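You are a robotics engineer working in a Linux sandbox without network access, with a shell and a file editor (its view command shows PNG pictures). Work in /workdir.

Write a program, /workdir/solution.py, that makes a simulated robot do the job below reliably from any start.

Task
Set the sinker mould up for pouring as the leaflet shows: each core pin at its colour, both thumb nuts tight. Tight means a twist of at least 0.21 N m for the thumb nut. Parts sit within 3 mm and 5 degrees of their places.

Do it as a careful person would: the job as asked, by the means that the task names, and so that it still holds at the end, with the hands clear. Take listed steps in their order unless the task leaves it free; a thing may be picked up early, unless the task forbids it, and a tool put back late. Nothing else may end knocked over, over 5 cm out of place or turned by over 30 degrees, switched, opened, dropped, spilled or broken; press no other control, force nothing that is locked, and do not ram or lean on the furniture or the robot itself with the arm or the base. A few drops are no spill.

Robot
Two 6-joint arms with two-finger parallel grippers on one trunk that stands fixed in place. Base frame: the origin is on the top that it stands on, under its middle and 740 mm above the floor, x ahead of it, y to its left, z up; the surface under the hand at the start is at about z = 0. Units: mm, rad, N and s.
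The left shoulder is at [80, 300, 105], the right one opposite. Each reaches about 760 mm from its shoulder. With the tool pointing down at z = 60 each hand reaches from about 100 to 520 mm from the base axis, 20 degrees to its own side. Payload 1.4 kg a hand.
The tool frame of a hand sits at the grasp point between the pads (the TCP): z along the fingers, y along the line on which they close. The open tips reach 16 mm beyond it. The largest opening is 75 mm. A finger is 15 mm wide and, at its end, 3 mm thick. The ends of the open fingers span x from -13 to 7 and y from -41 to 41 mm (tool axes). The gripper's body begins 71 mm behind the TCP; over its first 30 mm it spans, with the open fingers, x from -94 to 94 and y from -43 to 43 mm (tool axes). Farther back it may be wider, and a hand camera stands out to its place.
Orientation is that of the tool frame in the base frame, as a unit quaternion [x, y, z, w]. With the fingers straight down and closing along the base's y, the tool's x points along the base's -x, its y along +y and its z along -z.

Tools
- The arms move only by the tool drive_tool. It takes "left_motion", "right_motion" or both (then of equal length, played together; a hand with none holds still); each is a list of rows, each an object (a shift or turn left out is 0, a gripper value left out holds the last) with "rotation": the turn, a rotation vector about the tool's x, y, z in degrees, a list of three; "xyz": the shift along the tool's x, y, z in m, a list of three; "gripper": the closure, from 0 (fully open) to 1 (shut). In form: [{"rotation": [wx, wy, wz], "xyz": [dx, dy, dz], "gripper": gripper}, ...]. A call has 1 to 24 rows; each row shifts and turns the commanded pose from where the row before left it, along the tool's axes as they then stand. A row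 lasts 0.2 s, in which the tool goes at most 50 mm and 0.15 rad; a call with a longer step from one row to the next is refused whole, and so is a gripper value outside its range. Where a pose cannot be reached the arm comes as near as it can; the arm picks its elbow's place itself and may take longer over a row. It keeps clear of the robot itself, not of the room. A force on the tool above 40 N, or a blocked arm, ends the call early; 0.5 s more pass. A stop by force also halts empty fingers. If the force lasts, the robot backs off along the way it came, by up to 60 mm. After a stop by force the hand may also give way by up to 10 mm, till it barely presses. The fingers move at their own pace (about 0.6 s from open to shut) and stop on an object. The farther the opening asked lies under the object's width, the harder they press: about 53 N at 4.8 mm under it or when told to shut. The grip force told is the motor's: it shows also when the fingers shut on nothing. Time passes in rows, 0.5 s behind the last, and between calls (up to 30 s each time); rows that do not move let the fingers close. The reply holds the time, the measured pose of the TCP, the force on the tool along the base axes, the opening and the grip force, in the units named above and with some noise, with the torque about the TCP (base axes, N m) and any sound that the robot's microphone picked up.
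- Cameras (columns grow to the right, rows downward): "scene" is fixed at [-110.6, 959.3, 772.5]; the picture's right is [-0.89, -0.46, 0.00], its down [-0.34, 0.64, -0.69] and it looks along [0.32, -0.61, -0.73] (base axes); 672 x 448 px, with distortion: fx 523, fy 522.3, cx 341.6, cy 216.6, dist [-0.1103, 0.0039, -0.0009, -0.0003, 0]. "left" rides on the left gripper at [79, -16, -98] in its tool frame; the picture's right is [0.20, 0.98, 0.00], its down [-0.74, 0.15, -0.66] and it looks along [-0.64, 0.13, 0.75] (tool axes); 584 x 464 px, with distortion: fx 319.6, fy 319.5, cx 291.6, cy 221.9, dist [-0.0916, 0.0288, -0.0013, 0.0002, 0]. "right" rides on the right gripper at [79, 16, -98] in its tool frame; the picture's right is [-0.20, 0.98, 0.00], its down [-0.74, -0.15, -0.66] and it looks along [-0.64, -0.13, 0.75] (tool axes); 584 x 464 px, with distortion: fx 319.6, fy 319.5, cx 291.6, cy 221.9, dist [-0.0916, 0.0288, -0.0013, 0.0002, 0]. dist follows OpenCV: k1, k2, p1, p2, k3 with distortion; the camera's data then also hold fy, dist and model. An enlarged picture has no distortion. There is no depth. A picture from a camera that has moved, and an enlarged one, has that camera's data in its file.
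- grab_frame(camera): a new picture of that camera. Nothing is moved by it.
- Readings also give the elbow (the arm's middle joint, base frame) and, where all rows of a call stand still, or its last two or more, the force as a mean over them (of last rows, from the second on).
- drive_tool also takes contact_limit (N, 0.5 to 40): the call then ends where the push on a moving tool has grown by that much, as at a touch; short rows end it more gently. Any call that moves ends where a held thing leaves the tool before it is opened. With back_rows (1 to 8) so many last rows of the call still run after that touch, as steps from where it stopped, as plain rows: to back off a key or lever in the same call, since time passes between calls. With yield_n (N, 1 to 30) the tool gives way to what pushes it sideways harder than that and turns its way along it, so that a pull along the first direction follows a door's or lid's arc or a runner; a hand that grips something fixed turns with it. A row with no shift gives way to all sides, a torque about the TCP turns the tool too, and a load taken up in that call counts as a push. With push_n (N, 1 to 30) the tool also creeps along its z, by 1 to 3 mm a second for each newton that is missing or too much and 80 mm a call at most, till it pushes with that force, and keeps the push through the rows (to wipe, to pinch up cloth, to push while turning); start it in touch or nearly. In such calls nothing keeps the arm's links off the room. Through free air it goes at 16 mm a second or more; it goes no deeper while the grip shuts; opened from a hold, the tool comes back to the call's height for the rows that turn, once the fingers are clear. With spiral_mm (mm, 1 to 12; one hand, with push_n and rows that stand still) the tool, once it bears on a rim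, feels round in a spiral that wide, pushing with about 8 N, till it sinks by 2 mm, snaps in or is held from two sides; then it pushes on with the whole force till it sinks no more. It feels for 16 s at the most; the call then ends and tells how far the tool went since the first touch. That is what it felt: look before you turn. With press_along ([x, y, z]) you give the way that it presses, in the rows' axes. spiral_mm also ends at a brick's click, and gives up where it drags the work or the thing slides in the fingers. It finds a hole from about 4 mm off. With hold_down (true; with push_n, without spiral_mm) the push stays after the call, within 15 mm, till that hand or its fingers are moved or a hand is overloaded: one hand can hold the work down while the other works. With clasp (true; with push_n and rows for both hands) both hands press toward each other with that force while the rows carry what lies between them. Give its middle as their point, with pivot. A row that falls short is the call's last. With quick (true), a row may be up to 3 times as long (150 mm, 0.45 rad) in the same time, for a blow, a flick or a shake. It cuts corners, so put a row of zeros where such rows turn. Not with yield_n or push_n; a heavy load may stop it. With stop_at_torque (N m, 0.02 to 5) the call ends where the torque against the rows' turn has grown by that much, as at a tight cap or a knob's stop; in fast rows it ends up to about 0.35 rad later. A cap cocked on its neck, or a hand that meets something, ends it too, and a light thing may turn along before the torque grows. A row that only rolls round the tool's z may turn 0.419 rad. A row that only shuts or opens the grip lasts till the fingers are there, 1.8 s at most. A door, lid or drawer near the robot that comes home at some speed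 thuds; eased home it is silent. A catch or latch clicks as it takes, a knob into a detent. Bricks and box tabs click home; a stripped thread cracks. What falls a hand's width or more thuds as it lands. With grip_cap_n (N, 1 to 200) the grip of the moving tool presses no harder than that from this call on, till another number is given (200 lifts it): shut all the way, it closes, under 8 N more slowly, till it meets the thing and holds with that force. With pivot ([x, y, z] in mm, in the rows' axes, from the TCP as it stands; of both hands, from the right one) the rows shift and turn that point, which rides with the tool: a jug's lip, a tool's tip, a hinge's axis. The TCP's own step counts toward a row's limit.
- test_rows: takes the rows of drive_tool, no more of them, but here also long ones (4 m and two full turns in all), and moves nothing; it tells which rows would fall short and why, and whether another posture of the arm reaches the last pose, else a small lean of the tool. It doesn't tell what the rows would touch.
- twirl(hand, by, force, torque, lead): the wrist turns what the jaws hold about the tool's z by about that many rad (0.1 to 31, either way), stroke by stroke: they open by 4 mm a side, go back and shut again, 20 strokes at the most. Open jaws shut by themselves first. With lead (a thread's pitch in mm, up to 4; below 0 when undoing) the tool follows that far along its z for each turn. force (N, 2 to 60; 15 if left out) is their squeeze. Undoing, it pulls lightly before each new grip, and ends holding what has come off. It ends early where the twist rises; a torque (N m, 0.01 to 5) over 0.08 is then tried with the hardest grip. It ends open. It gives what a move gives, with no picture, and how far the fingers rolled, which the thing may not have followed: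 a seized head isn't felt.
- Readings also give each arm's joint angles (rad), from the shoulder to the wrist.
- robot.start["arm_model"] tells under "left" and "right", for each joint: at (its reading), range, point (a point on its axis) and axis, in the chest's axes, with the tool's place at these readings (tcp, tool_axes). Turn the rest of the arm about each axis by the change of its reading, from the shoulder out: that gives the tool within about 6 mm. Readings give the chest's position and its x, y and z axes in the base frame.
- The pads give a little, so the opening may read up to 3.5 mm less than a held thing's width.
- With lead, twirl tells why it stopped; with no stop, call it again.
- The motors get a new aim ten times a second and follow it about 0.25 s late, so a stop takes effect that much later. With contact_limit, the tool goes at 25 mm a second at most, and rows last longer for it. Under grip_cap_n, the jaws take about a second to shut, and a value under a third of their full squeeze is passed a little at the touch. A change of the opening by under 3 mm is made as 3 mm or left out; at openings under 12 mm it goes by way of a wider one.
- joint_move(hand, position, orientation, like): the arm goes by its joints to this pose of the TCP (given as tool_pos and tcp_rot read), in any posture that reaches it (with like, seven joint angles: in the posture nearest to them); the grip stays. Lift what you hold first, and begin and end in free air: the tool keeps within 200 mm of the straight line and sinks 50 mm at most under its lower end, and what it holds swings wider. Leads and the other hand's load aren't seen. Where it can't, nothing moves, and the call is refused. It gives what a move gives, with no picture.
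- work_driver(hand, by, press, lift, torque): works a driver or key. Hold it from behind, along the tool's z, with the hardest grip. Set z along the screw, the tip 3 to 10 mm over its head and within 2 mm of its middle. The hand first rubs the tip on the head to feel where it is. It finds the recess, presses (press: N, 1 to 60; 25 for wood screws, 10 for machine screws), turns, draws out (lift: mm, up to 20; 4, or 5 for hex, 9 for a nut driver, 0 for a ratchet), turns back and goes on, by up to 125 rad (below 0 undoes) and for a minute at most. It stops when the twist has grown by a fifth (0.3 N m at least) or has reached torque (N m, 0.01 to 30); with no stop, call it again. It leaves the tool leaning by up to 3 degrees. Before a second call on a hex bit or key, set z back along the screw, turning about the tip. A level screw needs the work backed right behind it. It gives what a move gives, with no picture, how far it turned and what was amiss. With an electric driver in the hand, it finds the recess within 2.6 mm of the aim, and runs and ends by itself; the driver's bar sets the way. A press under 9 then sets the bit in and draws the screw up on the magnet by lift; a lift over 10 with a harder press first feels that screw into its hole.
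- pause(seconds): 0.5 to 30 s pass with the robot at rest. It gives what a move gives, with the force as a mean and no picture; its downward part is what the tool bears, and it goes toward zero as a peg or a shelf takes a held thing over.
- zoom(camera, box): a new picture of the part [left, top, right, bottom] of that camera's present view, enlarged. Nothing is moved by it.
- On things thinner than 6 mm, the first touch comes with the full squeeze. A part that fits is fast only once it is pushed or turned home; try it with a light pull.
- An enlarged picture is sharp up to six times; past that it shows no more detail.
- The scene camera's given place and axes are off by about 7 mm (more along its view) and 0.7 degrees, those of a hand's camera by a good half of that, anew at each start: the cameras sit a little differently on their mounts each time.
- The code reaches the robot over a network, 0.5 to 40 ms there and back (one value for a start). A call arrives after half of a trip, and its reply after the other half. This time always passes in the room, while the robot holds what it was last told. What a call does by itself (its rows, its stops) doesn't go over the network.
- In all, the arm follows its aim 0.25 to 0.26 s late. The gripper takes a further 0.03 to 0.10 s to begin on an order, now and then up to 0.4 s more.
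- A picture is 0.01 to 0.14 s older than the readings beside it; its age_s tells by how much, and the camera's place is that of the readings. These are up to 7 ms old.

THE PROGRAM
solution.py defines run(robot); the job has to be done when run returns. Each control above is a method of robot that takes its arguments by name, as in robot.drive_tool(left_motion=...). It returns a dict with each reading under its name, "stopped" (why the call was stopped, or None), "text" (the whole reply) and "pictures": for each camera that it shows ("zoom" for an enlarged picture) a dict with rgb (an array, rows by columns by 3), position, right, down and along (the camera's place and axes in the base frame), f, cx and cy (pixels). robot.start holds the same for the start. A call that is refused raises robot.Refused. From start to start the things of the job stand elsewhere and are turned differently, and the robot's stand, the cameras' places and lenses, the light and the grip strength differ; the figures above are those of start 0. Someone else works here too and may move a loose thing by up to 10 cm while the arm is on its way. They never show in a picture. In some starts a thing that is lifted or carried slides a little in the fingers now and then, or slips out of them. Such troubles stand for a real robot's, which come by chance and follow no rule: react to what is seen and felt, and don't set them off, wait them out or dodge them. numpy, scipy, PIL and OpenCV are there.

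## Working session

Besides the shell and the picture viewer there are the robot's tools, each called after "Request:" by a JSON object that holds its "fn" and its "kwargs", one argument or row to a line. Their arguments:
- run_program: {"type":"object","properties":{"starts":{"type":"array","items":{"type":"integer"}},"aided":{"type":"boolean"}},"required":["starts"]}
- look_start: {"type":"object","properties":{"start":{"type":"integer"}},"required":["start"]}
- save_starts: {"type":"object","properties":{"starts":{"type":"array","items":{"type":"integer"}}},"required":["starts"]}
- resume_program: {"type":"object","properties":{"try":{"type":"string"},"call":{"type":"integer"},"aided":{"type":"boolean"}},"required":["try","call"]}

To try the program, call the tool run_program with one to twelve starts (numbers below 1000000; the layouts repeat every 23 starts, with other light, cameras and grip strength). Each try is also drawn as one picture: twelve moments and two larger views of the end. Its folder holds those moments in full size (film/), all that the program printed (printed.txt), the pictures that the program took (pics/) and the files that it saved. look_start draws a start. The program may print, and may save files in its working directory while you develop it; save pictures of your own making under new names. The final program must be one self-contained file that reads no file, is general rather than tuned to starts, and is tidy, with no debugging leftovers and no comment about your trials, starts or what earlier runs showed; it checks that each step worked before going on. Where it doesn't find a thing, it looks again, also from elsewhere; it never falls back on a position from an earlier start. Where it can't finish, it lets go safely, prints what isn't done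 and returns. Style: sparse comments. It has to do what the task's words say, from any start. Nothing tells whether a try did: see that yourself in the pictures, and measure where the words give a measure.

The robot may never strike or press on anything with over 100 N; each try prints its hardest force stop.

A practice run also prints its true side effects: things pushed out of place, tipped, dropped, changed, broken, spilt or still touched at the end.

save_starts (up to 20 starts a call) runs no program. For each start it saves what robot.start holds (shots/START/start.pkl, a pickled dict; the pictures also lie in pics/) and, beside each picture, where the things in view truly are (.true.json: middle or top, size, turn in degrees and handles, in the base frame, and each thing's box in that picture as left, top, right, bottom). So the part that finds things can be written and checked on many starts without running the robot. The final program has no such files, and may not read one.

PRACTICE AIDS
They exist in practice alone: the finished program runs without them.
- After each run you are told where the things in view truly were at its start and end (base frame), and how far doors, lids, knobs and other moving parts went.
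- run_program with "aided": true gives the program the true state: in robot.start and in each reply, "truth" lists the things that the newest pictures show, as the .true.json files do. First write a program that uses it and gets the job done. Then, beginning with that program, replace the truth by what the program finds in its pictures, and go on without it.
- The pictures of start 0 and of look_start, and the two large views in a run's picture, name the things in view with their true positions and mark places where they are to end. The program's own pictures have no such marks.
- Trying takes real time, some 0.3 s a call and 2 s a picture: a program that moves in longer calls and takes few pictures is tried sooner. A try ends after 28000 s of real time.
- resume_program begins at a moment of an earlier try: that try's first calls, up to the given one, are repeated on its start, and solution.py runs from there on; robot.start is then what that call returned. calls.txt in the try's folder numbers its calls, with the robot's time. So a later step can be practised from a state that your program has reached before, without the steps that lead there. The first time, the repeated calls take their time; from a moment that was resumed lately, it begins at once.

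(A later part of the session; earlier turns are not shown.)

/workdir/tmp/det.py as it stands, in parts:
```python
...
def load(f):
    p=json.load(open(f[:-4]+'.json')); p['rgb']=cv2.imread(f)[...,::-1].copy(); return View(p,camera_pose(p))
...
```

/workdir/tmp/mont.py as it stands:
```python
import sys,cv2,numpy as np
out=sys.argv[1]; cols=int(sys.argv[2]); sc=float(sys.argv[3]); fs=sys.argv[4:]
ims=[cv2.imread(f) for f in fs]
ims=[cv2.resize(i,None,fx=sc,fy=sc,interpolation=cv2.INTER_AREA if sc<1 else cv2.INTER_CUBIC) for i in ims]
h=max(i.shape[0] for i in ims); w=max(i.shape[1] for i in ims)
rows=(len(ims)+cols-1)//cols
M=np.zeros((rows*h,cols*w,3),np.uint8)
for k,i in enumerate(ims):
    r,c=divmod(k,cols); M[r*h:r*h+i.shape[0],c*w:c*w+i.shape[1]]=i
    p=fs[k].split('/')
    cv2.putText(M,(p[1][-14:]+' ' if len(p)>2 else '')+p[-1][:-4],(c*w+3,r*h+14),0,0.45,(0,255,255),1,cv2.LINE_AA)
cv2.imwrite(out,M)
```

Request:
{"fn": "run_program", "kwargs": {
  "starts": [5,17,4,11]
}}

```text
start 5: the program ran to its end; ended at 296 s after 214 calls; force stops 0; side effects: mould dowel is still touched; picture: runs/014_start5/film.png
truly, at the start (base frame, mm): steel dowel middle [163.0, 499.0, 14.0], turned -103.0 degrees; steel dowel middle [385.0, 678.0, 14.0], turned -175.0 degrees; red core pin middle [174.0, 430.0, 8.0], turned -121.0 degrees; yellow core pin middle [258.0, 600.0, 14.0], turned -2.0 degrees; blue core pin middle [113.0, 559.0, 6.0], turned -106.0 degrees; mould top middle [396.0, 366.0, 8.0], turned 79.0 degrees; steel spacer middle [400.0, 168.0, 5.0], turned 43.0 degrees; steel spacer middle [313.0, 130.0, 5.0], turned 51.0 degrees; thumb nut middle [255.0, 194.0, 8.0], turned -115.0 degrees; thumb nut middle [406.0, 219.0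, 8.0], turned -114.0 degrees; red sight bead middle [417.0, -180.0, 10.0], turned -90.0 degrees; large brass ring middle [352.0, -175.0, 5.0], turned -90.0 degrees; sinker mould leaflet middle [564.0, 395.0, 133.0], turned -90.0 degrees; black band middle [277.0, -185.0, 5.0], turned -90.0 degrees; orange crown middle [377.0, -95.0, 15.0], turned -90.0 degrees; lime antenna middle [382.0, 60.0, 38.0], turned -90.0 degrees
truly, at the end (base frame, mm): steel dowel middle [163.0, 499.0, 14.0], turned -103.0 degrees; steel dowel middle [296.0, 413.0, 47.0], turned -164.0 degrees; red core pin middle [174.0, 430.0, 8.0], turned -121.0 degrees; yellow core pin middle [258.0, 600.0, 14.0], turned -2.0 degrees; blue core pin middle [113.0, 559.0, 6.0], turned -106.0 degrees; mould top middle [396.0, 366.0, 8.0], turned 79.0 degrees; steel spacer middle [400.0, 168.0, 5.0], turned 43.0 degrees; steel spacer middle [313.0, 130.0, 5.0], turned 51.0 degrees; thumb nut middle [255.0, 194.0, 8.0], turned -115.0 degrees; thumb nut middle [406.0, 219.0, 8.0], turned -114.0 degrees; pin board middle [324.0, 558.0, 10.0], turned -91.0 degrees; sinker mould leaflet middle [564.0, 395.0, 133.0], turned -90.0 degrees; black band middle [277.0, -185.0, 5.0], turned -90.0 degrees; small steel ring middle [207.0, -170.0, 5.0], turned -90.0 degrees; large brass ring middle [352.0, -175.0, 5.0], turned -90.0 degrees; red sight bead middle [417.0, -180.0, 10.0], turned -90.0 degrees

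start 17: the program ran to its end; ended at 466 s after 322 calls; force stops 0; side effects: mould blue is still touched; picture: runs/014_start17/film.png
truly, at the start (base frame, mm): steel dowel middle [343.0, 396.0, 22.0], turned 16.0 degrees; steel dowel middle [345.0, 164.0, 14.0], turned -91.0 degrees; red core pin middle [195.0, 354.0, 9.0], turned 170.0 degrees; blue core pin middle [260.0, 447.0, 15.0], turned -90.0 degrees; mould top middle [419.0, 192.0, 8.0], turned 100.0 degrees; steel spacer middle [269.0, 41.0, 5.0], turned -130.0 degrees; steel spacer middle [386.0, 346.0, 5.0], turned 132.0 degrees; thumb nut middle [164.0, 149.0, 8.0], turned -177.0 degrees; thumb nut middle [196.0, 87.0, 8.0], turned 21.0 degrees; red sight bead middle [417.0, -280.0, 10.0], turned -90.0 degrees; large brass ring middle [352.0, -275.0, 5.0], turned -90.0 degrees; orange crown middle [377.0, -195.0, 15.0], turned -90.0 degrees; sinker mould leaflet middle [581.0, 260.0, 133.0], turned -90.0 degrees; pin board middle [307.0, 447.0, 10.0], turned -90.0 degrees; white collar middle [367.0, -125.0, 5.0], turned -90.0 degrees; pike float leaflet middle [581.0, -165.0, 133.0], turned -90.0 degrees
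truly, at the end (base frame, mm): steel dowel middle [295.0, 314.0, 34.0], turned -47.0 degrees; steel dowel middle [295.0, 206.0, 35.0], turned -14.0 degrees; red core pin middle [264.0, 293.0, 26.0], turned -89.0 degrees; yellow core pin middle [263.0, 260.0, 26.0], turned -90.0 degrees; blue core pin middle [301.0, 469.0, 15.0], turned -87.0 degrees; mould top middle [419.0, 192.0, 8.0], turned 100.0 degrees; steel spacer middle [269.0, 41.0, 5.0], turned -130.0 degrees; steel spacer middle [386.0, 346.0, 5.0], turned 132.0 degrees; thumb nut middle [164.0, 149.0, 8.0], turned -177.0 degrees; thumb nut middle [196.0, 87.0, 8.0], turned 21.0 degrees; pin board middle [307.0, 447.0, 10.0], turned -90.0 degrees; orange crown middle [377.0, -195.0, 15.0], turned -90.0 degrees; red sight bead middle [417.0, -280.0, 10.0], turned -90.0 degrees; white collar middle [367.0, -125.0, 5.0], turned -90.0 degrees; float stem middle [222.0, -40.0, 86.0], turned -90.0 degrees; balsa belly middle [302.0, -40.0, 34.0], turned -90.0 degrees

start 4: the program ran to its end; ended at 678 s after 538 calls; force stops 0; side effects: none; picture: runs/014_start4/film.png
truly, at the start (base frame, mm): steel dowel middle [201.0, 448.0, 14.0], turned 30.0 degrees; steel dowel middle [448.0, 646.0, 14.0], turned 53.0 degrees; red core pin middle [173.0, 576.0, 9.0], turned -118.0 degrees; yellow core pin middle [225.0, 669.0, 6.0], turned 19.0 degrees; blue core pin middle [355.0, 634.0, 6.0], turned -81.0 degrees; mould top middle [398.0, 315.0, 8.0], turned 85.0 degrees; steel spacer middle [123.0, 477.0, 5.0], turned 74.0 degrees; steel spacer middle [170.0, 311.0, 5.0], turned 98.0 degrees; thumb nut middle [274.0, 207.0, 8.0], turned -105.0 degrees; red sight bead middle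 [417.0, -180.0, 10.0], turned -90.0 degrees; large brass ring middle [352.0, -175.0, 5.0], turned -90.0 degrees; black band middle [277.0, -185.0, 5.0], turned -90.0 degrees; sinker mould leaflet middle [581.0, 400.0, 133.0], turned -89.0 degrees; orange crown middle [377.0, -95.0, 15.0], turned -90.0 degrees; small steel ring middle [207.0, -170.0, 5.0], turned -90.0 degrees; balsa belly middle [302.0, 60.0, 34.0], turned -90.0 degrees
truly, at the end (base frame, mm): steel dowel middle [295.0, 414.0, 35.0], turned -56.0 degrees; steel dowel middle [295.0, 306.0, 33.0], turned -105.0 degrees; red core pin middle [267.0, 393.0, 26.0], turned -90.0 degrees; yellow core pin middle [225.0, 669.0, 6.0], turned 19.0 degrees; blue core pin middle [355.0, 634.0, 6.0], turned -81.0 degrees; mould top middle [398.0, 315.0, 8.0], turned 85.0 degrees; steel spacer middle [123.0, 477.0, 5.0], turned 74.0 degrees; steel spacer middle [170.0, 311.0, 5.0], turned 98.0 degrees; thumb nut middle [274.0, 207.0, 8.0], turned -105.0 degrees; pin board middle [289.0, 543.0, 10.0], turned -90.0 degrees; sinker mould leaflet middle [581.0, 400.0, 133.0], turned -89.0 degrees; black band middle [277.0, -185.0, 5.0], turned -90.0 degrees; small steel ring middle [207.0, -170.0, 5.0], turned -90.0 degrees; large brass ring middle [352.0, -175.0, 5.0], turned -90.0 degrees; red sight bead middle [417.0, -180.0, 10.0], turned -90.0 degrees; orange crown middle [377.0, -95.0, 15.0], turned -90.0 degrees

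start 11: the program ran to its end; ended at 621 s after 405 calls; force stops 0; side effects: mould spacer is still touched; picture: runs/014_start11/film.png
truly, at the start (base frame, mm): steel dowel middle [174.0, 422.0, 14.0], turned 146.0 degrees; steel dowel middle [316.0, 390.0, 22.0], turned 45.0 degrees; red core pin middle [196.0, 499.0, 8.0], turned -74.0 degrees; yellow core pin middle [237.0, 658.0, 6.0], turned -95.0 degrees; blue core pin middle [89.0, 615.0, 6.0], turned -10.0 degrees; mould top middle [408.0, 373.0, 8.0], turned -93.0 degrees; steel spacer middle [401.0, 147.0, 5.0], turned 64.0 degrees; thumb nut middle [412.0, 233.0, 8.0], turned 32.0 degrees; thumb nut middle [271.0, 169.0, 8.0], turned -31.0 degrees; red sight bead middle [417.0, -180.0, 10.0], turned -90.0 degrees; large brass ring middle [352.0, -175.0, 5.0], turned -90.0 degrees; sinker mould leaflet middle [567.0, 384.0, 133.0], turned -91.0 degrees; black band middle [277.0, -185.0, 5.0], turned -90.0 degrees; orange crown middle [377.0, -95.0, 15.0], turned -90.0 degrees; small steel ring middle [207.0, -170.0, 5.0], turned -90.0 degrees; balsa belly middle [302.0, 60.0, 34.0], turned -90.0 degrees
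truly, at the end (base frame, mm): steel dowel middle [295.0, 414.0, 33.0], turned 58.0 degrees; steel dowel middle [295.0, 306.0, 35.0], turned 98.0 degrees; red core pin middle [266.0, 395.0, 27.0], turned -91.0 degrees; yellow core pin middle [267.0, 360.0, 26.0], turned -89.0 degrees; blue core pin middle [266.0, 327.0, 26.0], turned -90.0 degrees; mould top middle [282.0, 360.0, 36.0], turned -90.0 degrees; steel spacer middle [401.0, 147.0, 5.0], turned 64.0 degrees; steel spacer middle [155.0, 222.0, 51.0], turned -27.0 degrees; thumb nut middle [412.0, 233.0, 8.0], turned 32.0 degrees; balsa belly middle [302.0, 60.0, 34.0], turned -90.0 degrees; peg board middle [304.0, 60.0, 17.0], turned -90.0 degrees; black band middle [277.0, -185.0, 5.0], turned -90.0 degrees; small steel ring middle [207.0, -170.0, 5.0], turned -90.0 degrees; red sight bead middle [417.0, -180.0, 10.0], turned -90.0 degrees; pin board middle [310.0, 563.0, 10.0], turned -93.0 degrees; sinker mould leaflet middle [567.0, 384.0, 133.0], turned -91.0 degrees
```

```bash
cd /workdir; sed -n '/=====/,$p' runs/014_start11/log.txt | grep -v "^\[.*\] go " | cut -c1-190
```

```text
[170 166s] ===== dowel
[170 166s] plan dowel left 0.45 slack 0 z [-0.01 -0.   -1.  ] q [-0.78 -0.14  2.33  1.    1.54 -0.04] stop None
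[172 170s] examine left dowel[182.8 423.5  14. ] z[0.01 0.   1.  ] s0.91 -> dowel[183.9 427.4  14. ] z[-0. -0.  1.] s0.92
[172 170s] plan dowel left 0.45 slack 0 z [ 0.  0. -1.] q [-0.78 -0.13  2.33  0.99  1.54 -0.06] stop None
[173 175s]   glide z 49.50 miss [-0.43 -1.01 -0.9 ] ()  F [-1.4, -1.3, 0.2]
[174 179s]   glide z 49.50 miss [ 0.51 -0.13  0.42] ()  F [-0.3, 0.9, -0.9]
[175 183s]   glide z 33.50 miss [-0.73  0.44  0.24] (0.1,)  F [0.3, 0.0, 1.3]
[178 186s] load 0.69 w 8.60 [-0.79  0.35 19.92] [-0.005, 0.003, -1.0]
[183 198s] load 0.61 w 8.60 [-0.7   0.49 19.88] [-0.007, 0.001, -1.0]
[184 198s] see_mould left 0.82 [ 1.86  0.58 -0.4   0.07 -0.17 -0.05]
[185 201s]   glide z 63.57 miss [-0.4   0.37 -0.96] ()  F [0.0, -0.4, -0.7]
[186 205s]   glide z 63.57 miss [1.17 0.21 0.14] ()  F [-0.2, 0.2, 0.1]
[187 208s]   glide z 63.57 miss [-0.    0.53  0.29] ()  F [0.8, -0.5, 0.5]
[188 212s]   glide z 54.57 miss [0.28 0.37 1.94] (0.05,)  F [0.6, -0.1, 0.8]
[189 216s]   glide z 45.57 miss [0.33 0.48 6.85] (0.08, 0.015) 3 F [-1.3, -1.1, 6.9]
[190 216s] load 0.46 w 8.60 [-0.68  0.47 19.9 ] [-0.011, -0.003, -1.0]
[194 221s] see_mould left 0.80 [ 1.42  0.83 -0.19  0.04 -0.36  0.14]
[195 221s] ===== dowel
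[195 221s] plan dowel left 3.77 slack 0 z [-0.19  0.02 -0.98] q [-0.26  0.42  1.72  1.23  1.6  -0.32] stop None
[198 225s] examine left dowel[325.7 397.5  22. ] z[ 0.01 -0.01  1.  ] s0.68 -> dowel[325. 394.  22.] z[0.02 0.   1.  ] s0.85
[198 225s] plan dowel left 3.74 slack 0 z [-0.19  0.01 -0.98] q [-0.25  0.42  1.72  1.24  1.6  -0.36] stop None
[199 230s]   glide z 57.29 miss [-0.37 -0.65  0.08] ()  F [-1.5, -0.3, -0.4]
[200 234s]   glide z 41.29 miss [ 0.24 -0.4   0.24] (0.1,)  F [-1.7, -0.6, -1.0]
[203 237s] load 0.42 w 8.40 [-2.63  0.33 19.85] [0.192, 0.005, -0.981]
[207 245s] load 0.57 w 8.40 [-2.58  0.55 19.82] [0.193, -0.0, -0.981]
[208 245s] see_mould left 0.81 [-0.46  0.03  0.22 -0.16  0.29  0.16]
[209 249s]   glide z 64.24 miss [ 1.47  0.8  -0.82] ()  F [0.6, -0.4, 0.8]
[210 252s]   glide z 64.24 miss [-0.02 -0.43  0.3 ] ()  F [-0.7, 0.8, 0.0]
[211 256s]   glide z 55.24 miss [-0.17 -0.25  3.05] (0.05,)  F [0.3, 0.3, 0.7]
[212 260s]   glide z 68.24 miss [-0.07 -0.17  0.21] (0.1,)  F [1.1, -0.7, -0.3]
[213 260s] load 0.59 w 8.40 [-2.59  0.55 19.81] [0.194, -0.002, -0.981]
[214 260s] see_mould left 0.80 [-0.44 -0.19  0.15 -0.14  0.3   0.12]
[215 264s]   glide z 64.14 miss [ 0.58 -0.27  0.26] ()  F [0.5, 0.4, 0.1]
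[216 268s]   glide z 64.14 miss [-0.51  0.29  0.56] ()  F [-0.4, -0.1, -0.2]
[217 271s]   glide z 64.14 miss [-0.5   0.19 -0.05] ()  F [0.1, 0.2, -0.6]
[218 275s]   glide z 55.14 miss [0.08 0.48 3.18] (0.05,)  F [0.1, 0.6, 1.3]
[219 279s]   glide z 68.14 miss [-0.11 -0.18  0.46] (0.1,)  F [0.0, 0.1, -0.7]
[220 279s] load 0.58 w 8.40 [-2.6   0.52 19.81] [0.194, -0.002, -0.981]
[221 279s] see_mould left 0.80 [-0.76 -0.11  0.28 -0.13  0.36  0.08]
[222 283s]   glide z 64.25 miss [ 0.34  0.22 -0.13] ()  F [0.6, -0.3, -0.1]
[223 287s]   glide z 55.25 miss [-1.19 -0.89  3.99] (0.05,)  F [0.6, 0.8, 0.5]
[224 291s]   glide z 68.25 miss [-0.89 -0.05  0.17] (0.1,)  F [0.9, 0.3, -0.3]
[225 291s] load 0.59 w 8.40 [-2.62  0.51 19.83] [0.194, -0.001, -0.981]
[226 291s] see_mould left 0.81 [-0.85 -0.11  0.04 -0.15  0.39  0.16]
[227 294s]   glide z 64.04 miss [-0.75 -0.51  0.98] ()  F [-0.5, 0.4, -0.7]
[228 298s]   glide z 64.04 miss [-0.14  0.38  0.11] ()  F [0.8, 0.1, -0.9]
[229 302s]   glide z 55.04 miss [-0.15 -0.24  3.16] (0.05,)  F [0.0, 0.1, 0.7]
[230 306s]   glide z 68.04 miss [-0.28 -0.51  1.53] (0.1,)  F [-1.2, -0.3, 0.2]
[231 306s] load 0.58 w 8.40 [-2.63  0.51 19.82] [0.195, -0.001, -0.981]
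[232 306s] see_mould left 0.82 [-0.38 -0.44  0.34 -0.16  0.29  0.04]
[233 310s]   glide z 64.37 miss [1.2  0.07 1.05] ()  F [0.8, 0.2, 0.0]
[234 313s]   glide z 64.37 miss [-1.23 -0.18  0.1 ] ()  F [-1.4, 0.4, -0.6]
[235 317s]   glide z 64.37 miss [-0.02  0.08  0.08] ()  F [0.5, 0.2, 0.4]
[236 321s]   glide z 55.37 miss [ 0.63 -0.38  2.76] (0.05,)  F [1.2, 0.3, 1.9]
[237 325s]   glide z 68.37 miss [ 0.04 -0.06  0.91] (0.1,)  F [-0.4, -0.2, -0.2]
[238 325s] load 0.58 w 8.40 [-2.65  0.53 19.85] [0.196, -0.001, -0.981]
[239 325s] see_mould left 0.81 [-0.66 -0.67  0.19 -0.2   0.38  0.04]
[240 328s]   glide z 64.26 miss [-0.23  0.3   1.85] ()  F [-0.2, -1.0, -0.6]
[241 332s]   glide z 64.26 miss [ 0.25  0.68 -0.33] ()  F [0.3, -0.1, -0.8]
[242 336s]   glide z 64.26 miss [ 0.47 -0.06 -0.2 ] ()  F [0.5, 0.5, -0.1]
[243 340s]   glide z 55.26 miss [-1.17 -1.04  4.09] (0.05,)  F [0.5, 1.1, 1.6]
[244 343s]   glide z 68.26 miss [-0.44 -0.49  0.9 ] (0.1,)  F [0.4, 0.5, -0.2]
[245 343s] load 0.61 w 8.40 [-2.67  0.55 19.88] [0.196, -0.0, -0.981]
[246 343s] see_mould left 0.81 [-0.53 -0.55  0.23 -0.17  0.32  0.03]
[247 347s]   glide z 64.32 miss [-0.65 -0.54  1.31] ()  F [-0.5, 0.4, 0.7]
[248 351s]   glide z 64.32 miss [-0.23  0.28  0.21] ()  F [0.1, -0.2, -0.6]
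[249 355s]   glide z 55.32 miss [ 0.05 -0.77  4.16] (0.05,)  F [-0.4, 0.3, 2.7]
[250 358s]   glide z 68.32 miss [ 1.01 -0.48 -0.42] (0.1,)  F [0.3, -0.2, 0.1]
[251 358s] load 0.59 w 8.40 [-2.69  0.55 19.88] [0.197, -0.001, -0.98]
[252 358s] see_mould left 0.79 [-0.61 -0.46  0.09 -0.19  0.31  0.1 ]
[253 362s]   glide z 64.20 miss [ 1.15 -0.59  0.12] ()  F [-0.2, 0.2, 0.2]
[254 366s]   glide z 64.20 miss [-0.29 -0.1   0.21] ()  F [-0.9, 0.5, -0.6]
[255 370s]   glide z 55.20 miss [-0.85 -0.64  2.47] (0.05,)  F [-1.0, -0.1, 0.9]
[256 374s]   glide z 46.20 miss [ 0.24 -0.52  7.11] (0.08, 0.015) 3 F [1.9, 1.6, 6.6]
[257 374s] load 0.44 w 8.40 [-2.92  0.37 20.06] [0.202, 0.005, -0.979]
[261 378s] see_mould left 0.82 [-1.38 -0.27  0.23 -0.14  0.27  0.2 ]
[262 378s] ===== red
[262 378s] plan red left 0.90 slack 0 z [-0.14 -0.02 -0.99] q [-0.91  0.1   2.1   1.09  1.63 -0.78] stop None
[265 382s] examine left red[159.2 505.8  30.7] z[ 0.98  0.17 -0.14] s0.52 -> red[168.2 502.9  36.8] z[ 1.    0.08 -0.03] s0.00
[269 388s] examine left red[124.3 472.7   6.5] z[ 0.98  0.21 -0.02] s0.71 -> red[135.4 471.7  15. ] z[0.98 0.2  0.01] s0.50
[270 388s] examine left red[125.  472.5   7. ] z[ 0.98  0.21 -0.02] s0.69 -> red[137.6 471.9  15.5] z[0.98 0.18 0.07] s0.49
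[271 388s] examine left dowel[251.4 433.8  13.9] z[-0. -0.  1.] s0.62 -> dowel[251.7 433.6  14. ] z[-0.01 -0.    1.  ] s0.54
[272 388s] examine left dowel[101.3 364.    5.1] z[ 0.01 -1.   -0.  ] s0.52 -> dowel[100.3 366.    5. ] z[ 0.01 -1.   -0.  ] s0.25
[274 388s] examine left red[124.6 472.5   6.8] z[ 0.98  0.21 -0.02] s0.69 -> red[133.8 471.8  13.9] z[0.98 0.2  0.01] s0.48
[275 388s] examine left yellow[213.4 665.2   7.2] z[ 0.98 -0.17  0.09] s0.66 -> yellow[214.6 664.5   6.9] z[ 1.   -0.07 -0.01] s0.55
[276 388s] examine left yellow[213.1 665.5   6.9] z[ 0.98 -0.16  0.09] s0.66 -> yellow[214.5 664.6   6.8] z[ 1.   -0.07 -0.01] s0.53
[277 388s] examine left red[128.9 472.9   6.9] z[0.98 0.16 0.14] s0.63 -> red[143.5 472.3  17.4] z[0.97 0.11 0.2 ] s0.49
[279 388s] examine left red[124.6 472.3   6.6] z[ 0.98  0.21 -0.02] s0.60 -> red[137. 472.  15.] z[0.98 0.17 0.08] s0.49
[280 388s] examine left dowel[101.3 358.6   5.1] z[ 0.01 -1.   -0.  ] s0.51 -> dowel[100.2 358.4   5. ] z[ 0.01 -1.    0.  ] s0.23
[283 388s] examine scene red[126.1 471.1   6.2] z[0.98 0.2  0.01] s0.64 -> red[125.7 471.3   6.6] z[ 0.98  0.2  -0.01] s0.54
[284 388s] examine scene dowel[220.3 459.1  14. ] z[-0.01  0.02  1.  ] s0.51 -> dowel[220.7 458.   14. ] z[-0.01  0.01  1.  ] s0.40
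[286 388s] examine scene dowel[323.4 293.6  14. ] z[ 0. -0.  1.] s0.84 -> dowel[323.2 293.6  14. ] z[-0.    0.01  1.  ] s0.68
[287 388s] examine scene dowel[331.  252.1   5. ] z[-0.67  0.74 -0.  ] s0.56 -> dowel[333.4 253.4   5.1] z[-0.52  0.85  0.01] s0.27
[288 388s] examine scene dowel[334.  272.4   5. ] z[0.67 0.74 0.  ] s0.49 -> dowel[320.7 282.7  13. ] z[ 0.71  0.7  -0.  ] s0.49
[293 403s] examine left red[125.9 473.9   5.6] z[0.98 0.21 0.05] s0.77 -> red[125.6 474.2   7.2] z[ 0.98  0.2  -0.02] s0.48
[294 403s] examine left red[126.2 473.9   5.9] z[0.97 0.22 0.12] s0.70 -> red[125.6 474.2   7.2] z[ 0.98  0.2  -0.03] s0.50
[296 403s] examine left red[125.4 473.8   6.8] z[ 0.98  0.19 -0.04] s0.75 -> red[125.6 474.2   7.2] z[ 0.98  0.2  -0.02] s0.49
[297 403s] examine left red[125.7 473.8   6.7] z[0.97 0.21 0.08] s0.69 -> red[125.9 474.2   7.2] z[0.98 0.21 0.04] s0.49
[298 403s] examine left red[125.4 473.8   6.9] z[-0.98 -0.21  0.04] s0.64 -> red[125.9 474.2   7.1] z[-0.98 -0.21 -0.05] s0.46
[301 403s] examine left dowel[311.2 461.9   5. ] z[ 1. -0. -0.] s0.73 -> dowel[311.1 461.8   5. ] z[ 1.    0.01 -0.  ] s0.26
[303 403s] examine left dowel[318.6 263.5   5. ] z[ 0.37 -0.93 -0.  ] s0.53 -> dowel[319.2 263.3   5.1] z[ 0.35 -0.94 -0.01] s0.25
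[303 403s] plan red left 0.51 slack 0 z [-0.01 -0.   -1.  ] q [-1.02 -0.15  2.41  0.93  1.54 -0.86] stop None
[305 416s] examine left red[125.7 471.3   6.6] z[ 0.98  0.2  -0.01] s0.54 -> red[126.  474.9   6.8] z[0.98 0.22 0.  ] s0.45
[305 416s] plan red left 0.33 slack 0 z [ 0.  0. -1.] q [-1.03 -0.14  2.4   0.92  1.54 -0.85] stop None
[306 421s]   glide z 34.34 miss [ 0.24 -0.01 -0.56] ()  F [0.4, 0.2, 0.4]
[307 425s]   glide z 18.34 miss [-0.09 -0.29  0.11] (0.1,)  F [-1.1, 1.1, -0.8]
[310 428s] load 0.74 w 11.90 [-1.19  0.36 13.63] [-1.0, -0.014, -0.009]
[314 435s] load 0.75 w 11.90 [-1.36  0.56 13.99] [-1.0, -0.008, -0.01]
[315 435s] see_mould left 0.86 [ 1.18  1.72 -0.5  -0.05 -0.01  0.2 ]
[316 439s]   glide z 46.46 miss [-0.17 -0.39  0.24] ()  F [-0.8, -0.2, -1.0]
[317 443s]   glide z 39.46 miss [0.24 0.73 0.45] (0.05,)  F [-0.6, -0.2, 0.6]
[318 447s]   glide z 39.46 miss [ 0.91 -0.59 -1.74] (0.08, 0.015) 3 F [-0.1, -0.8, 0.8]
[319 447s] load 0.80 w 11.90 [-1.46  0.51 14.26] [-1.0, -0.009, -0.022]
[323 451s] see_mould left 0.84 [ 0.7   1.04 -0.23 -0.06 -0.03  0.04]
[324 451s] ===== yellow
[324 451s] plan yellow left 0.28 slack 0 z [-0.01 -0.   -1.  ] q [-1.06  0.6   1.48  1.12  1.55 -1.17] stop None
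[326 455s] examine left yellow[214.6 664.5   6.9] z[ 1.   -0.07 -0.01] s0.55 -> yellow[214.8 666.7   6.8] z[ 1.   -0.08  0.02] s0.65
[326 455s] plan yellow left 0.33 slack 0 z [ 0.02 -0.   -1.  ] q [-1.07  0.59  1.48  1.1   1.52 -1.19] stop None
[327 459s]   glide z 34.34 miss [-0.04 -0.41  1.39] ()  F [-0.6, -1.1, -0.2]
[328 464s]   glide z 18.34 miss [-0.69  0.72  0.49] (0.1,)  F [-1.0, -1.1, 0.1]
[331 467s] load 0.83 w 11.90 [-1.79  0.52 12.18] [-1.0, -0.004, -0.005]
[336 477s] load 0.79 w 11.90 [-1.59  0.64 11.93] [-1.0, 0.001, -0.003]
[337 477s] see_mould left 0.83 [ 1.69  0.33 -0.4  -0.01 -0.07 -0.07]
[338 480s]   glide z 44.48 miss [-0.79  0.21 -0.36] ()  F [-1.0, -0.5, -0.6]
[339 484s]   glide z 44.48 miss [-0.26 -0.69 -0.23] ()  F [-0.3, 0.5, -0.1]
[340 487s]   glide z 44.48 miss [-0.18  0.36 -0.36] ()  F [-1.1, 0.0, 0.5]
[341 491s]   glide z 37.48 miss [ 0.79 -0.37  0.54] (0.05,)  F [-0.3, 0.7, 0.0]
[342 495s]   glide z 37.48 miss [ 1.19 -0.51 -0.46] (0.08, 0.015) 3 F [-0.4, 0.1, 1.8]
[343 495s] load 0.78 w 11.90 [-1.47  0.58 11.82] [-1.0, -0.003, -0.01]
[347 499s] see_mould left 0.84 [ 1.05  0.36 -0.42  0.04 -0.16 -0.08]
[348 499s] ===== blue
[348 499s] plan blue left 0.21 slack 0 z [-0.   -0.02 -1.  ] q [-1.45  0.32  1.89  0.99  1.54 -0.09] stop None
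[350 504s] examine left blue[ 90.8 588.4   6.5] z[ 0.17  0.98 -0.02] s0.61 -> blue[ 88.7 591.    6.9] z[0.17 0.98 0.03] s0.61
[350 504s] plan blue left 0.21 slack 0 z [ 0.    0.03 -1.  ] q [-1.46  0.29  1.93  0.94  1.54 -0.1 ] stop None
[351 508s]   glide z 34.40 miss [-0.46  0.22  0.67] ()  F [-0.6, -0.2, 0.5]
[352 512s]   glide z 18.40 miss [0.17 0.22 0.07] (0.1,)  F [0.5, -0.1, -0.1]
[355 516s] load 0.72 w 11.90 [-1.01  0.32 11.87] [-1.0, -0.01, -0.001]
[360 527s] load 0.76 w 11.90 [-1.06  0.7  11.98] [-1.0, 0.002, -0.002]
[361 527s] see_mould left 0.84 [ 1.52  0.03 -0.52 -0.02  0.02 -0.04]
[362 530s]   glide z 44.50 miss [-0.22 -0.96  0.1 ] ()  F [0.4, 0.1, -0.7]
[363 534s]   glide z 44.50 miss [ 1.13  0.04 -0.39] ()  F [0.8, 0.1, -0.2]
[364 537s]   glide z 44.50 miss [-0.83 -0.04  0.48] ()  F [-0.1, 0.4, -0.3]
[365 542s]   glide z 37.50 miss [-0.26 -0.04  0.11] (0.05,)  F [-0.4, 0.5, 0.7]
[366 545s]   glide z 37.50 miss [ 0.67  0.62 -1.65] (0.08, 0.015) 3 F [-1.1, -1.7, 0.9]
[367 545s] load 0.71 w 11.90 [-1.04  0.67 12.01] [-1.0, 0.001, -0.013]
[371 550s] see_mould left 0.85 [ 0.6   0.51 -0.21  0.02 -0.06  0.07]
[372 550s] ===== top
[372 550s] plan top left 0.61 slack 0 z [ 0.  0. -1.] q [-0.32  0.46  1.67  1.06  1.54  1.17] stop None
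[375 555s] examine left top[417.3 376.2   8. ] z[ 0. -0.  1.] s0.85 -> top[418.3 378.1   8.1] z[ 0.01 -0.    1.  ] s0.66
[375 555s] plan top left 0.31 slack 0 z [-0.01  0.   -1.  ] q [-0.32  0.48  1.65  1.07  1.54  1.17] stop None
[376 560s]   glide z 40.56 miss [0.57 0.09 0.27] ()  F [-0.1, -0.3, -0.9]
[377 564s]   glide z 24.56 miss [-0.39 -0.45  0.09] (0.1,)  F [0.8, 0.0, -0.3]
[380 568s] load 0.67 w 53.70 [-1.    0.21 16.57] [0.0, 0.001, -1.0]
[384 574s] load 0.69 w 53.70 [-1.06  0.24 16.64] [0.001, 0.005, -1.0]
[385 574s] see_mould left None
[386 578s]   glide z 97.64 miss [-0.72  0.23 -0.26] ()  F [-1.5, -0.7, -4.9]
[387 581s]   glide z 97.64 miss [0.41 0.37 0.03] ()  F [-0.3, -1.7, -4.5]
[388 585s]   glide z 97.64 miss [ 0.49 -0.07  0.11] ()  F [0.6, 0.2, -4.4]
[389 589s]   glide z 88.64 miss [-0.31 -0.56 -0.41] (0.05,)  F [-0.4, 0.4, -2.9]
[390 594s]   glide z 50.64 miss [ 0.65  0.26 25.18] (0.08, 0.015) 3 F [-3.3, 3.0, 18.3]
[391 594s] load 0.68 w 53.70 [-1.05  0.23 16.5 ] [0.004, 0.001, -1.0]
[395 599s] see_mould left 0.55 [ 0.31  0.04  1.03 -0.04 -0.3  -0.23]
[396 599s] ===== spacer
[396 599s] plan spacer left 0.78 slack 0 z [ 0. -0. -1.] q [ 0.41 -0.36  2.56  0.98  1.53  0.64] stop None
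[398 603s] examine left spacer[165.4 223.1   5. ] z[-0.  0.  1.] s0.84 -> spacer[166.5 223.1   5. ] z[0.   0.01 1.  ] s0.86
[398 603s] plan spacer left 0.67 slack 0 z [-0.   -0.01 -1.  ] q [ 0.41 -0.35  2.56  0.98  1.52  0.6 ] stop None
[399 608s]   glide z 34.02 miss [-1.05  0.78 -0.28] ()  F [0.1, 0.2, 0.8]
[400 612s]   glide z 34.02 miss [ 0.13  0.54 -0.27] ()  F [-0.3, 0.2, 0.3]
[401 616s]   glide z 18.02 miss [-0.47  0.02  0.38] (0.1,)  F [0.1, 0.5, -0.5]
[404 619s] load 0.78 w 18.10 [-0.46  0.36 12.62] [-0.009, -0.003, -1.0]
[405 621s] Traceback (most recent call last):
  File "solution.py", line 1804, in run
    tool = job.insert(arm, place)
  File "solution.py", line 1681, in insert
    place = inv(self.mould.T) @ self.hover(arm, self.mould.T @ place, kind.entry + 9)
                                ~~~~~~~~~~^^^^^^^^^^^^^^^^^^^^^^^^^^^^^^^^^^^^^^^^^^^
  File "solution.py", line 1647, in hover
    self.go(arm, above(arm, tool, lift + 15), slack=slack)
    ~~~~~~~^^^^^^^^^^^^^^^^^^^^^^^^^^^^^^^^^^^^^^^^^^^^^^^
  File "solution.py", line 1762, in new
    try: r = old(self, *a, **k)
             ~~~^^^^^^^^^^^^^^^
  File "solution.py", line 1197, in go
    path = route(self.room(arm, slack=slack), q, max(arm.width, width or 0), self.margin(arm))
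  File "solution.py", line 1071, in route
    load = carry(arm.hold, balls_of(arm.load.kind)) if arm.load else None
           ~~~~~^^^^^^^^^^^^^^^^^^^^^^^^^^^^^^^^^^^
  File "solution.py", line 363, in carry
    return np.column_stack([apply(T, balls[:, :3]), balls[:, 3]])
                                     ~~~~~^^^^^^^
IndexError: too many indices for array: array is 1-dimensional, but 2 were indexed

[405 621s] real 723.22 cpu 126.16
```

View /workdir/runs/014_start11/film.png

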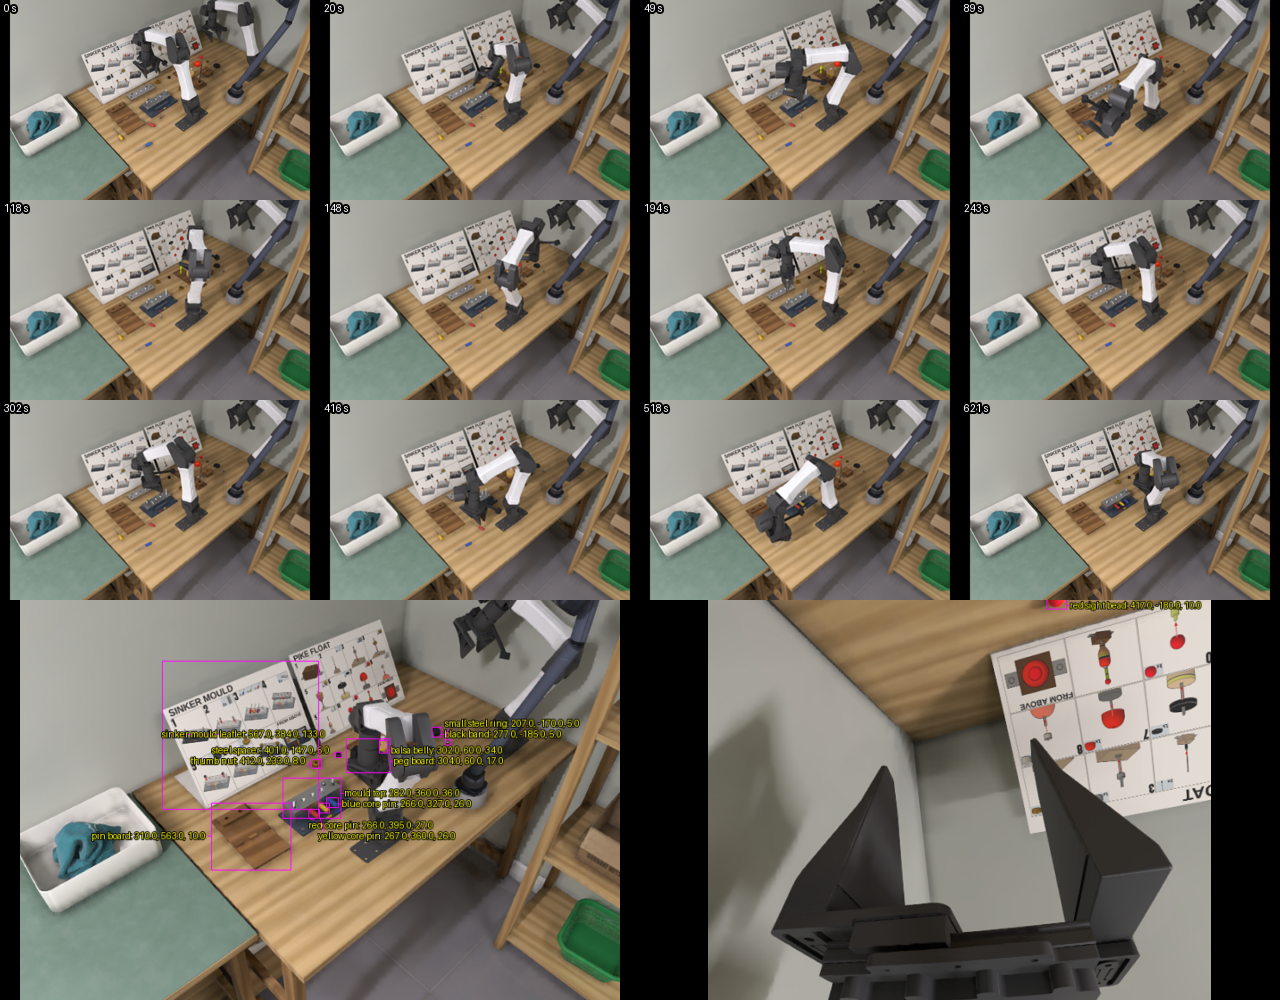

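```bash
cd /workdir; for s in 5 17 4; do echo "#### $s"; sed -n '/=====/,$p' runs/014_start$s/log.txt | grep -E "=====|TROUBLE|Error|0.05,\)|0.015\)" | cut -c1-150; done; ls runs | tr '\n' ' '; ls runs/00[1-4]*/pics | head -40 | tr '\n' ' '; python - <<'E'
import json,glob
for f in ['shots/5/pics/000_scene.true.json']:
    try:
        d=json.load(open(f)); print(str(d)[:1500])
    except Exception as e: print(e, glob.glob('shots/5/*'))
E
```

```text
#### 5
[151 133s] ===== dowel
[169 179s]   glide z 55.35 miss [-0.24  0.86  2.81] (0.05,)  F [-0.5, 0.2, 0.6]
[176 198s]   glide z 54.95 miss [0.24 0.62 3.33] (0.05,)  F [-0.1, -0.4, 1.3]
[181 209s]   glide z 54.63 miss [ 0.97 -0.14  3.69] (0.05,)  F [-0.7, 0.4, 2.0]
[188 228s]   glide z 54.61 miss [-0.27  1.21  3.32] (0.05,)  F [0.6, -0.2, 1.8]
[195 247s]   glide z 54.63 miss [-0.16  0.03  3.1 ] (0.05,)  F [0.3, -1.1, 1.9]
[201 262s]   glide z 54.65 miss [-2.07  1.2   4.94] (0.05,)  F [1.3, -0.1, 3.4]
[206 274s]   glide z 54.61 miss [-1.67  1.36  4.83] (0.05,)  F [-0.6, -0.6, 1.8]
[213 292s]   glide z 54.60 miss [-1.12  0.89  3.1 ] (0.05,)  F [0.2, 0.1, 1.9]
#### 17
[145 143s] ===== dowel
[160 180s]   glide z 54.08 miss [ 0.71 -0.47  1.89] (0.05,)  F [-0.5, 0.0, -0.5]
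[161 183s]   glide z 45.08 miss [ 1.08 -0.19  6.54] (0.08, 0.015) 3 F [-0.1, -0.6, 8.7]
[167 188s] ===== dowel
[182 220s]   glide z 54.00 miss [ 0.42 -0.17  2.76] (0.05,)  F [0.6, -0.2, 2.0]
[187 232s]   glide z 54.16 miss [0.23 0.07 2.91] (0.05,)  F [-0.8, 0.1, 2.9]
[192 244s]   glide z 54.17 miss [-0.73 -0.1   4.33] (0.05,)  F [1.6, -1.0, 3.2]
[197 255s]   glide z 54.56 miss [ 0.23 -0.18  2.52] (0.05,)  F [0.4, 0.6, 2.2]
[202 267s]   glide z 54.87 miss [-1.31 -0.66  3.64] (0.05,)  F [-2.4, -0.5, 0.6]
[209 285s]   glide z 54.81 miss [-0.43 -0.1   2.48] (0.05,)  F [-0.3, 0.5, 1.3]
[210 289s]   glide z 45.81 miss [-0.03  0.39  6.89] (0.08, 0.015) 3 F [0.4, 1.0, 8.4]
[216 294s] ===== red
[233 334s]   glide z 34.23 miss [-0.82  0.26  1.09] (0.05,)  F [-1.4, 0.3, 0.2]
[234 338s]   glide z 34.23 miss [-0.82 -0.23  0.93] (0.08, 0.015) 3 F [-1.2, -0.4, 3.7]
[240 342s] ===== yellow
[292 424s]   glide z 39.38 miss [-2.36  0.31 -0.83] (0.05,)  F [-0.7, -0.4, 0.5]
[293 428s]   glide z 39.38 miss [-1.54  0.   -1.55] (0.08, 0.015) 3 F [-2.2, 0.7, 2.7]
[299 432s] ===== blue
#### 4
[176 174s] ===== dowel
[193 217s]   glide z 55.00 miss [0.2  0.06 2.76] (0.05,)  F [0.5, -0.3, 1.9]
[199 233s]   glide z 55.13 miss [-1.1   0.11  4.32] (0.05,)  F [0.6, -0.1, 2.2]
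[204 244s]   glide z 55.25 miss [-0.23  0.66  4.4 ] (0.05,)  F [0.2, -0.6, 2.7]
[210 260s]   glide z 55.10 miss [ 0.37 -0.25  2.21] (0.05,)  F [0.4, 0.2, 0.8]
[211 264s]   glide z 46.10 miss [ 0.46 -0.14  7.75] (0.08, 0.015) 3 F [0.3, -0.8, 8.2]
[217 268s] ===== dowel
[238 328s]   glide z 54.95 miss [ 0.55 -0.13  2.08] (0.05,)  F [1.2, 0.5, 3.1]
[239 332s]   glide z 45.95 miss [ 0.29 -0.37  7.38] (0.08, 0.015) 3 F [-2.1, 0.6, 8.3]
[245 336s] ===== red
[261 373s]   glide z 37.11 miss [ 0.36  0.5  -0.6 ] (0.05,)  F [0.6, -0.3, -0.1]
[262 376s]   glide z 37.11 miss [ 1.39 -0.04 -0.78] (0.08, 0.015) 3 F [-1.1, -0.6, 1.5]
[268 381s] ===== yellow
002_start1 004_start3 005_start3 006_start10 007_start10 008_start10 009_start11 009_start12 009_start14 009_start15 009_start16 009_start19 009_start2 009_start21 009_start3 009_start5 009_start7 009_start9 010_start1 010_start12 010_start3 010_start9 011_start17 011_start5 012_start10 012_start17 012_start5 013_start10 013_start17 014_start11 014_start17 014_start4 014_start5 runs/002_start1/pics: 000_left.json 000_left.png 000_right.json 000_right.png 000_scene.json 000_scene.png  runs/004_start3/pics: 000_left.json 000_left.png 000_right.json 000_right.png 000_scene.json 000_scene.png 001_zoom.json 001_zoom.png 002_zoom.json 002_zoom.png 003_zoom.json 003_zoom.png 004_zoom.json 004_zoom.png 005_zoom.json 005_zoom.png 006_zoom.json 006_zoom.png 007_zoom.json 007_zoom.png 008_zoom.json 008_zoom.png 009_zoom.json 009_zoom.png 010_zoom.json 010_zoom.png 011_zoom.json 011_zoom.png 012_zoom.json 012_zoom.png {'time_s': 0.0, 'things': [{'name': 'steel dowel', 'centre': [163.0, 499.0, 14.0], 'size': [10.0, 10.0, 28.0], 'yaw': -103.0, 'tilt': 0, 'foot_top_z': [0.0, 28.0], 'box': [339, 294, 344, 306]}, {'name': 'steel dowel', 'centre': [385.0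, 678.0, 14.0], 'size': [10.0, 10.0, 28.0], 'yaw': -175.0, 'tilt': 0, 'foot_top_z': [0.0, 28.0], 'box': [192, 278, 200, 290]}, {'name': 'red core pin', 'centre': [174.0, 430.0, 8.0], 'size': [13.0, 94.0, 13.0], 'yaw': -121.0, 'tilt': 2, 'foot_top_z': [0.0, 16.0], 'box': [357, 258, 373, 299]}, {'name': 'yellow core pin', 'centre': [258.0, 600.0, 14.0], 'size': [13.0, 94.0, 13.0], 'yaw': -2.0, 'tilt': 0, 'foot_top_z': [8.0, 21.0], 'box': [246, 284, 289, 315]}, {'name': 'blue core pin', 'centre': [113.0, 559.0, 6.0], 'size': [13.0, 94.0, 13.0], 'yaw': -106.0, 'tilt': 0, 'foot_top_z': [0.0, 13.0], 'box': [324, 319, 352, 362]}, {'name': 'mould top', 'centre': [396.0, 366.0, 8.0], 'size': [172.0, 54.0, 16.0], 'yaw': 79.0, 'tilt': 0, 'foot_top_z': [0.0, 16.0], 'box': [272, 179, 353, 229]}, {'name': 'steel spacer', 'centre': [400.0, 168.0, 5.0], 'size': [20.0, 19.0, 10.0], 'yaw': 43.0, 'tilt': 0, 'foot_top_z': [0.0, 10.0], 'box': [370, 158, 378, 167]}, {'name': 'steel spacer', 'centre': [313.0, 130.0, 5.0], 'size': [20.0, 19.0, 10.0], 'yaw': 51.0, 'tilt': 0, 'foot_top_z': [0.0, 10.0], 'box': [407, 168, 416, 177]}, {'name': 'thumb nut', 'centre': [255.0, 194.0, 8.0], 'size': [31.0, 31.0, 15.0], 'yaw': -115.0, 'tilt': 0, 'foot_top_z': [0.0, 15.0], 'box': [
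```

```bash
cd /workdir; python tmp/mont.py tmp/m.png 4 0.5 runs/004_start3/pics/0{01..12}_zoom.png; ls runs/005_start3/pics | wc -l; ls pics tmp | head -60 | tr '\n' ' '; for s in 17 4; do echo "#### $s"; tail -22 runs/014_start$s/log.txt | cut -c1-170; done
```

```text
12
pics:  tmp: det.py fake.py geo.pkl geo.py geo2.pkl geo2.py kerr.pkl kerr.py kerr2.py lay.py m.png m2.png meas.py mont.py off.py t.py wood.py #### 17
[303 440s] go left [ 65. 444. 225.] [-1.09 -0.68  1.9   1.48  1.73 -0.92] err [ 0.9 -2.5  1. ]
[306 440s] examine left blue[270.7 477.8   6.6] z[1.   0.04 0.06] s0.63 -> blue[270.7 477.7   6.9] z[1.   0.04 0.04] s0.55
[308 440s] examine left blue[270.4 477.6   6.9] z[1.   0.04 0.04] s0.68 -> blue[270.6 477.6   6.9] z[1.   0.04 0.04] s0.57
[309 440s] examine left blue[270.8 477.6   6.6] z[1.   0.04 0.05] s0.68 -> blue[270.6 477.6   6.9] z[1.   0.04 0.03] s0.56
[310 440s] examine left dowel[330.6 328.    5. ] z[ 0.99 -0.16 -0.  ] s0.46 -> dowel[334.8 327.1   5.1] z[ 0.99 -0.13  0.  ] s0.38
[315 440s] examine scene blue[267.5 477.    6.4] z[1.   0.03 0.02] s0.71 -> blue[264.8 470.4  14.8] z[1.   0.04 0.01] s0.70
[316 440s] examine scene dowel[291.9 372.5   5. ] z[-0.24 -0.97  0.  ] s0.52 -> dowel[292.1 372.3   5.1] z[-0.12 -0.99  0.01] s0.29
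[316 440s] plan blue left 0.75 slack 0 z [ 0.01  0.   -1.  ] q [-0.6   0.18  2.03  0.9   1.58 -0.55] stop None
[317 452s] go left [264. 471.  72.] [-0.6   0.12  1.9   1.08  1.58 -0.55] err [-0.2  0.4  0.8]
[318 452s] examine left blue[264.8 470.4  14.8] z[1.   0.04 0.01] s0.70 -> blue[260.1 470.9  25.6] z[ 0.97  0.07 -0.22] s0.63
[318 452s] plan blue left 1.04 slack 0 z [-0.22 -0.02 -0.98] q [-0.55  0.36  1.82  1.14  1.68 -0.46] stop None
[319 458s]   glide z 52.78 miss [ 0.08  0.3  -0.41] ()  F [1.0, -0.2, -0.2]
[320 462s]   glide z 36.78 miss [ 0.33 -0.24  0.25] (0.1,)  F [0.7, 0.0, 0.4]
[322 466s] Traceback (most recent call last):
  File "solution.py", line 1801, in run
    job.pick(thing, plan)
    ~~~~~~~~^^^^^^^^^^^^^
  File "solution.py", line 1621, in pick
    raise Trouble(f'the fingers missed the {thing.name}')
<run_path>.Trouble: the fingers missed the blue

[322 466s] real 560.01 cpu 117.24
#### 4
[485 611s] plan yellow left 8.79 slack 0 z [-0.1   0.31 -0.94] q [-1.04  0.39  1.78  0.77  1.84  0.77] stop None
[486 621s] go left [242. 634.  62.] [-1.03  0.34  1.66  0.95  1.84  0.76] err [ 0.2 -1.2 -0.7]
[487 621s] examine left yellow[241.  638.4   6.8] z[-0.29  0.96 -0.01] s0.51 -> yellow[242.3 636.3  14.9] z[-0.33  0.94 -0.03] s0.00
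[488 624s] go left [272. 487. 237.] [-0.78 -0.13  1.51  1.4   1.68  0.92] err [-1.1  0.3  0.8]
[498 624s] examine scene yellow[241.5 640.    6.7] z[-0.3   0.95 -0.02] s0.59 -> yellow[242.1 638.7   6.8] z[-0.3   0.96 -0.  ] s0.50
[504 640s] go left [326. 452. 189.] [-0.42  0.16  1.39  1.48  1.95  0.77] err [-0.3  0.4  0.4]
[511 640s] plan yellow left 8.92 slack 0 z [-0.1   0.33 -0.94] q [-1.03  0.38  1.79  0.76  1.85  0.78] stop None
[512 651s] go left [242. 634.  62.] [-1.03  0.34  1.67  0.94  1.85  0.78] err [-0.8 -1.1 -0.8]
[513 651s] examine left yellow[242.1 638.7   6.8] z[-0.3   0.96 -0.  ] s0.50 -> yellow[241.9 636.8  14.7] z[-0.33  0.94 -0.02] s0.00
[514 655s] go left [273. 486. 239.] [-0.78 -0.13  1.51  1.4   1.68  0.92] err [-0.4 -0.9  2. ]
[524 655s] examine scene yellow[242.3 639.1   6.2] z[-0.42  0.87  0.25] s0.62 -> yellow[241.7 640.    6.8] z[-0.31  0.95 -0.01] s0.49
[525 655s] examine scene dowel[282.4 453.3   5. ] z[-1.  0.  0.] s0.51 -> dowel[284.9 453.3   5. ] z[-1.  0.  0.] s0.29
[531 671s] go left [326. 452. 189.] [-0.42  0.15  1.4   1.48  1.95  0.77] err [-0.8  0.5  0.2]
[538 671s] Traceback (most recent call last):
  File "solution.py", line 1800, in run
    thing, plan = job.approach(name, place); arm = plan.arm
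                  ~~~~~~~~~~~~^^^^^^^^^^^^^
  File "solution.py", line 1609, in approach
    raise Trouble(f'the {name} does not keep still')
<run_path>.Trouble: the yellow does not keep still

[538 671s] real 966.23 cpu 326.93
```

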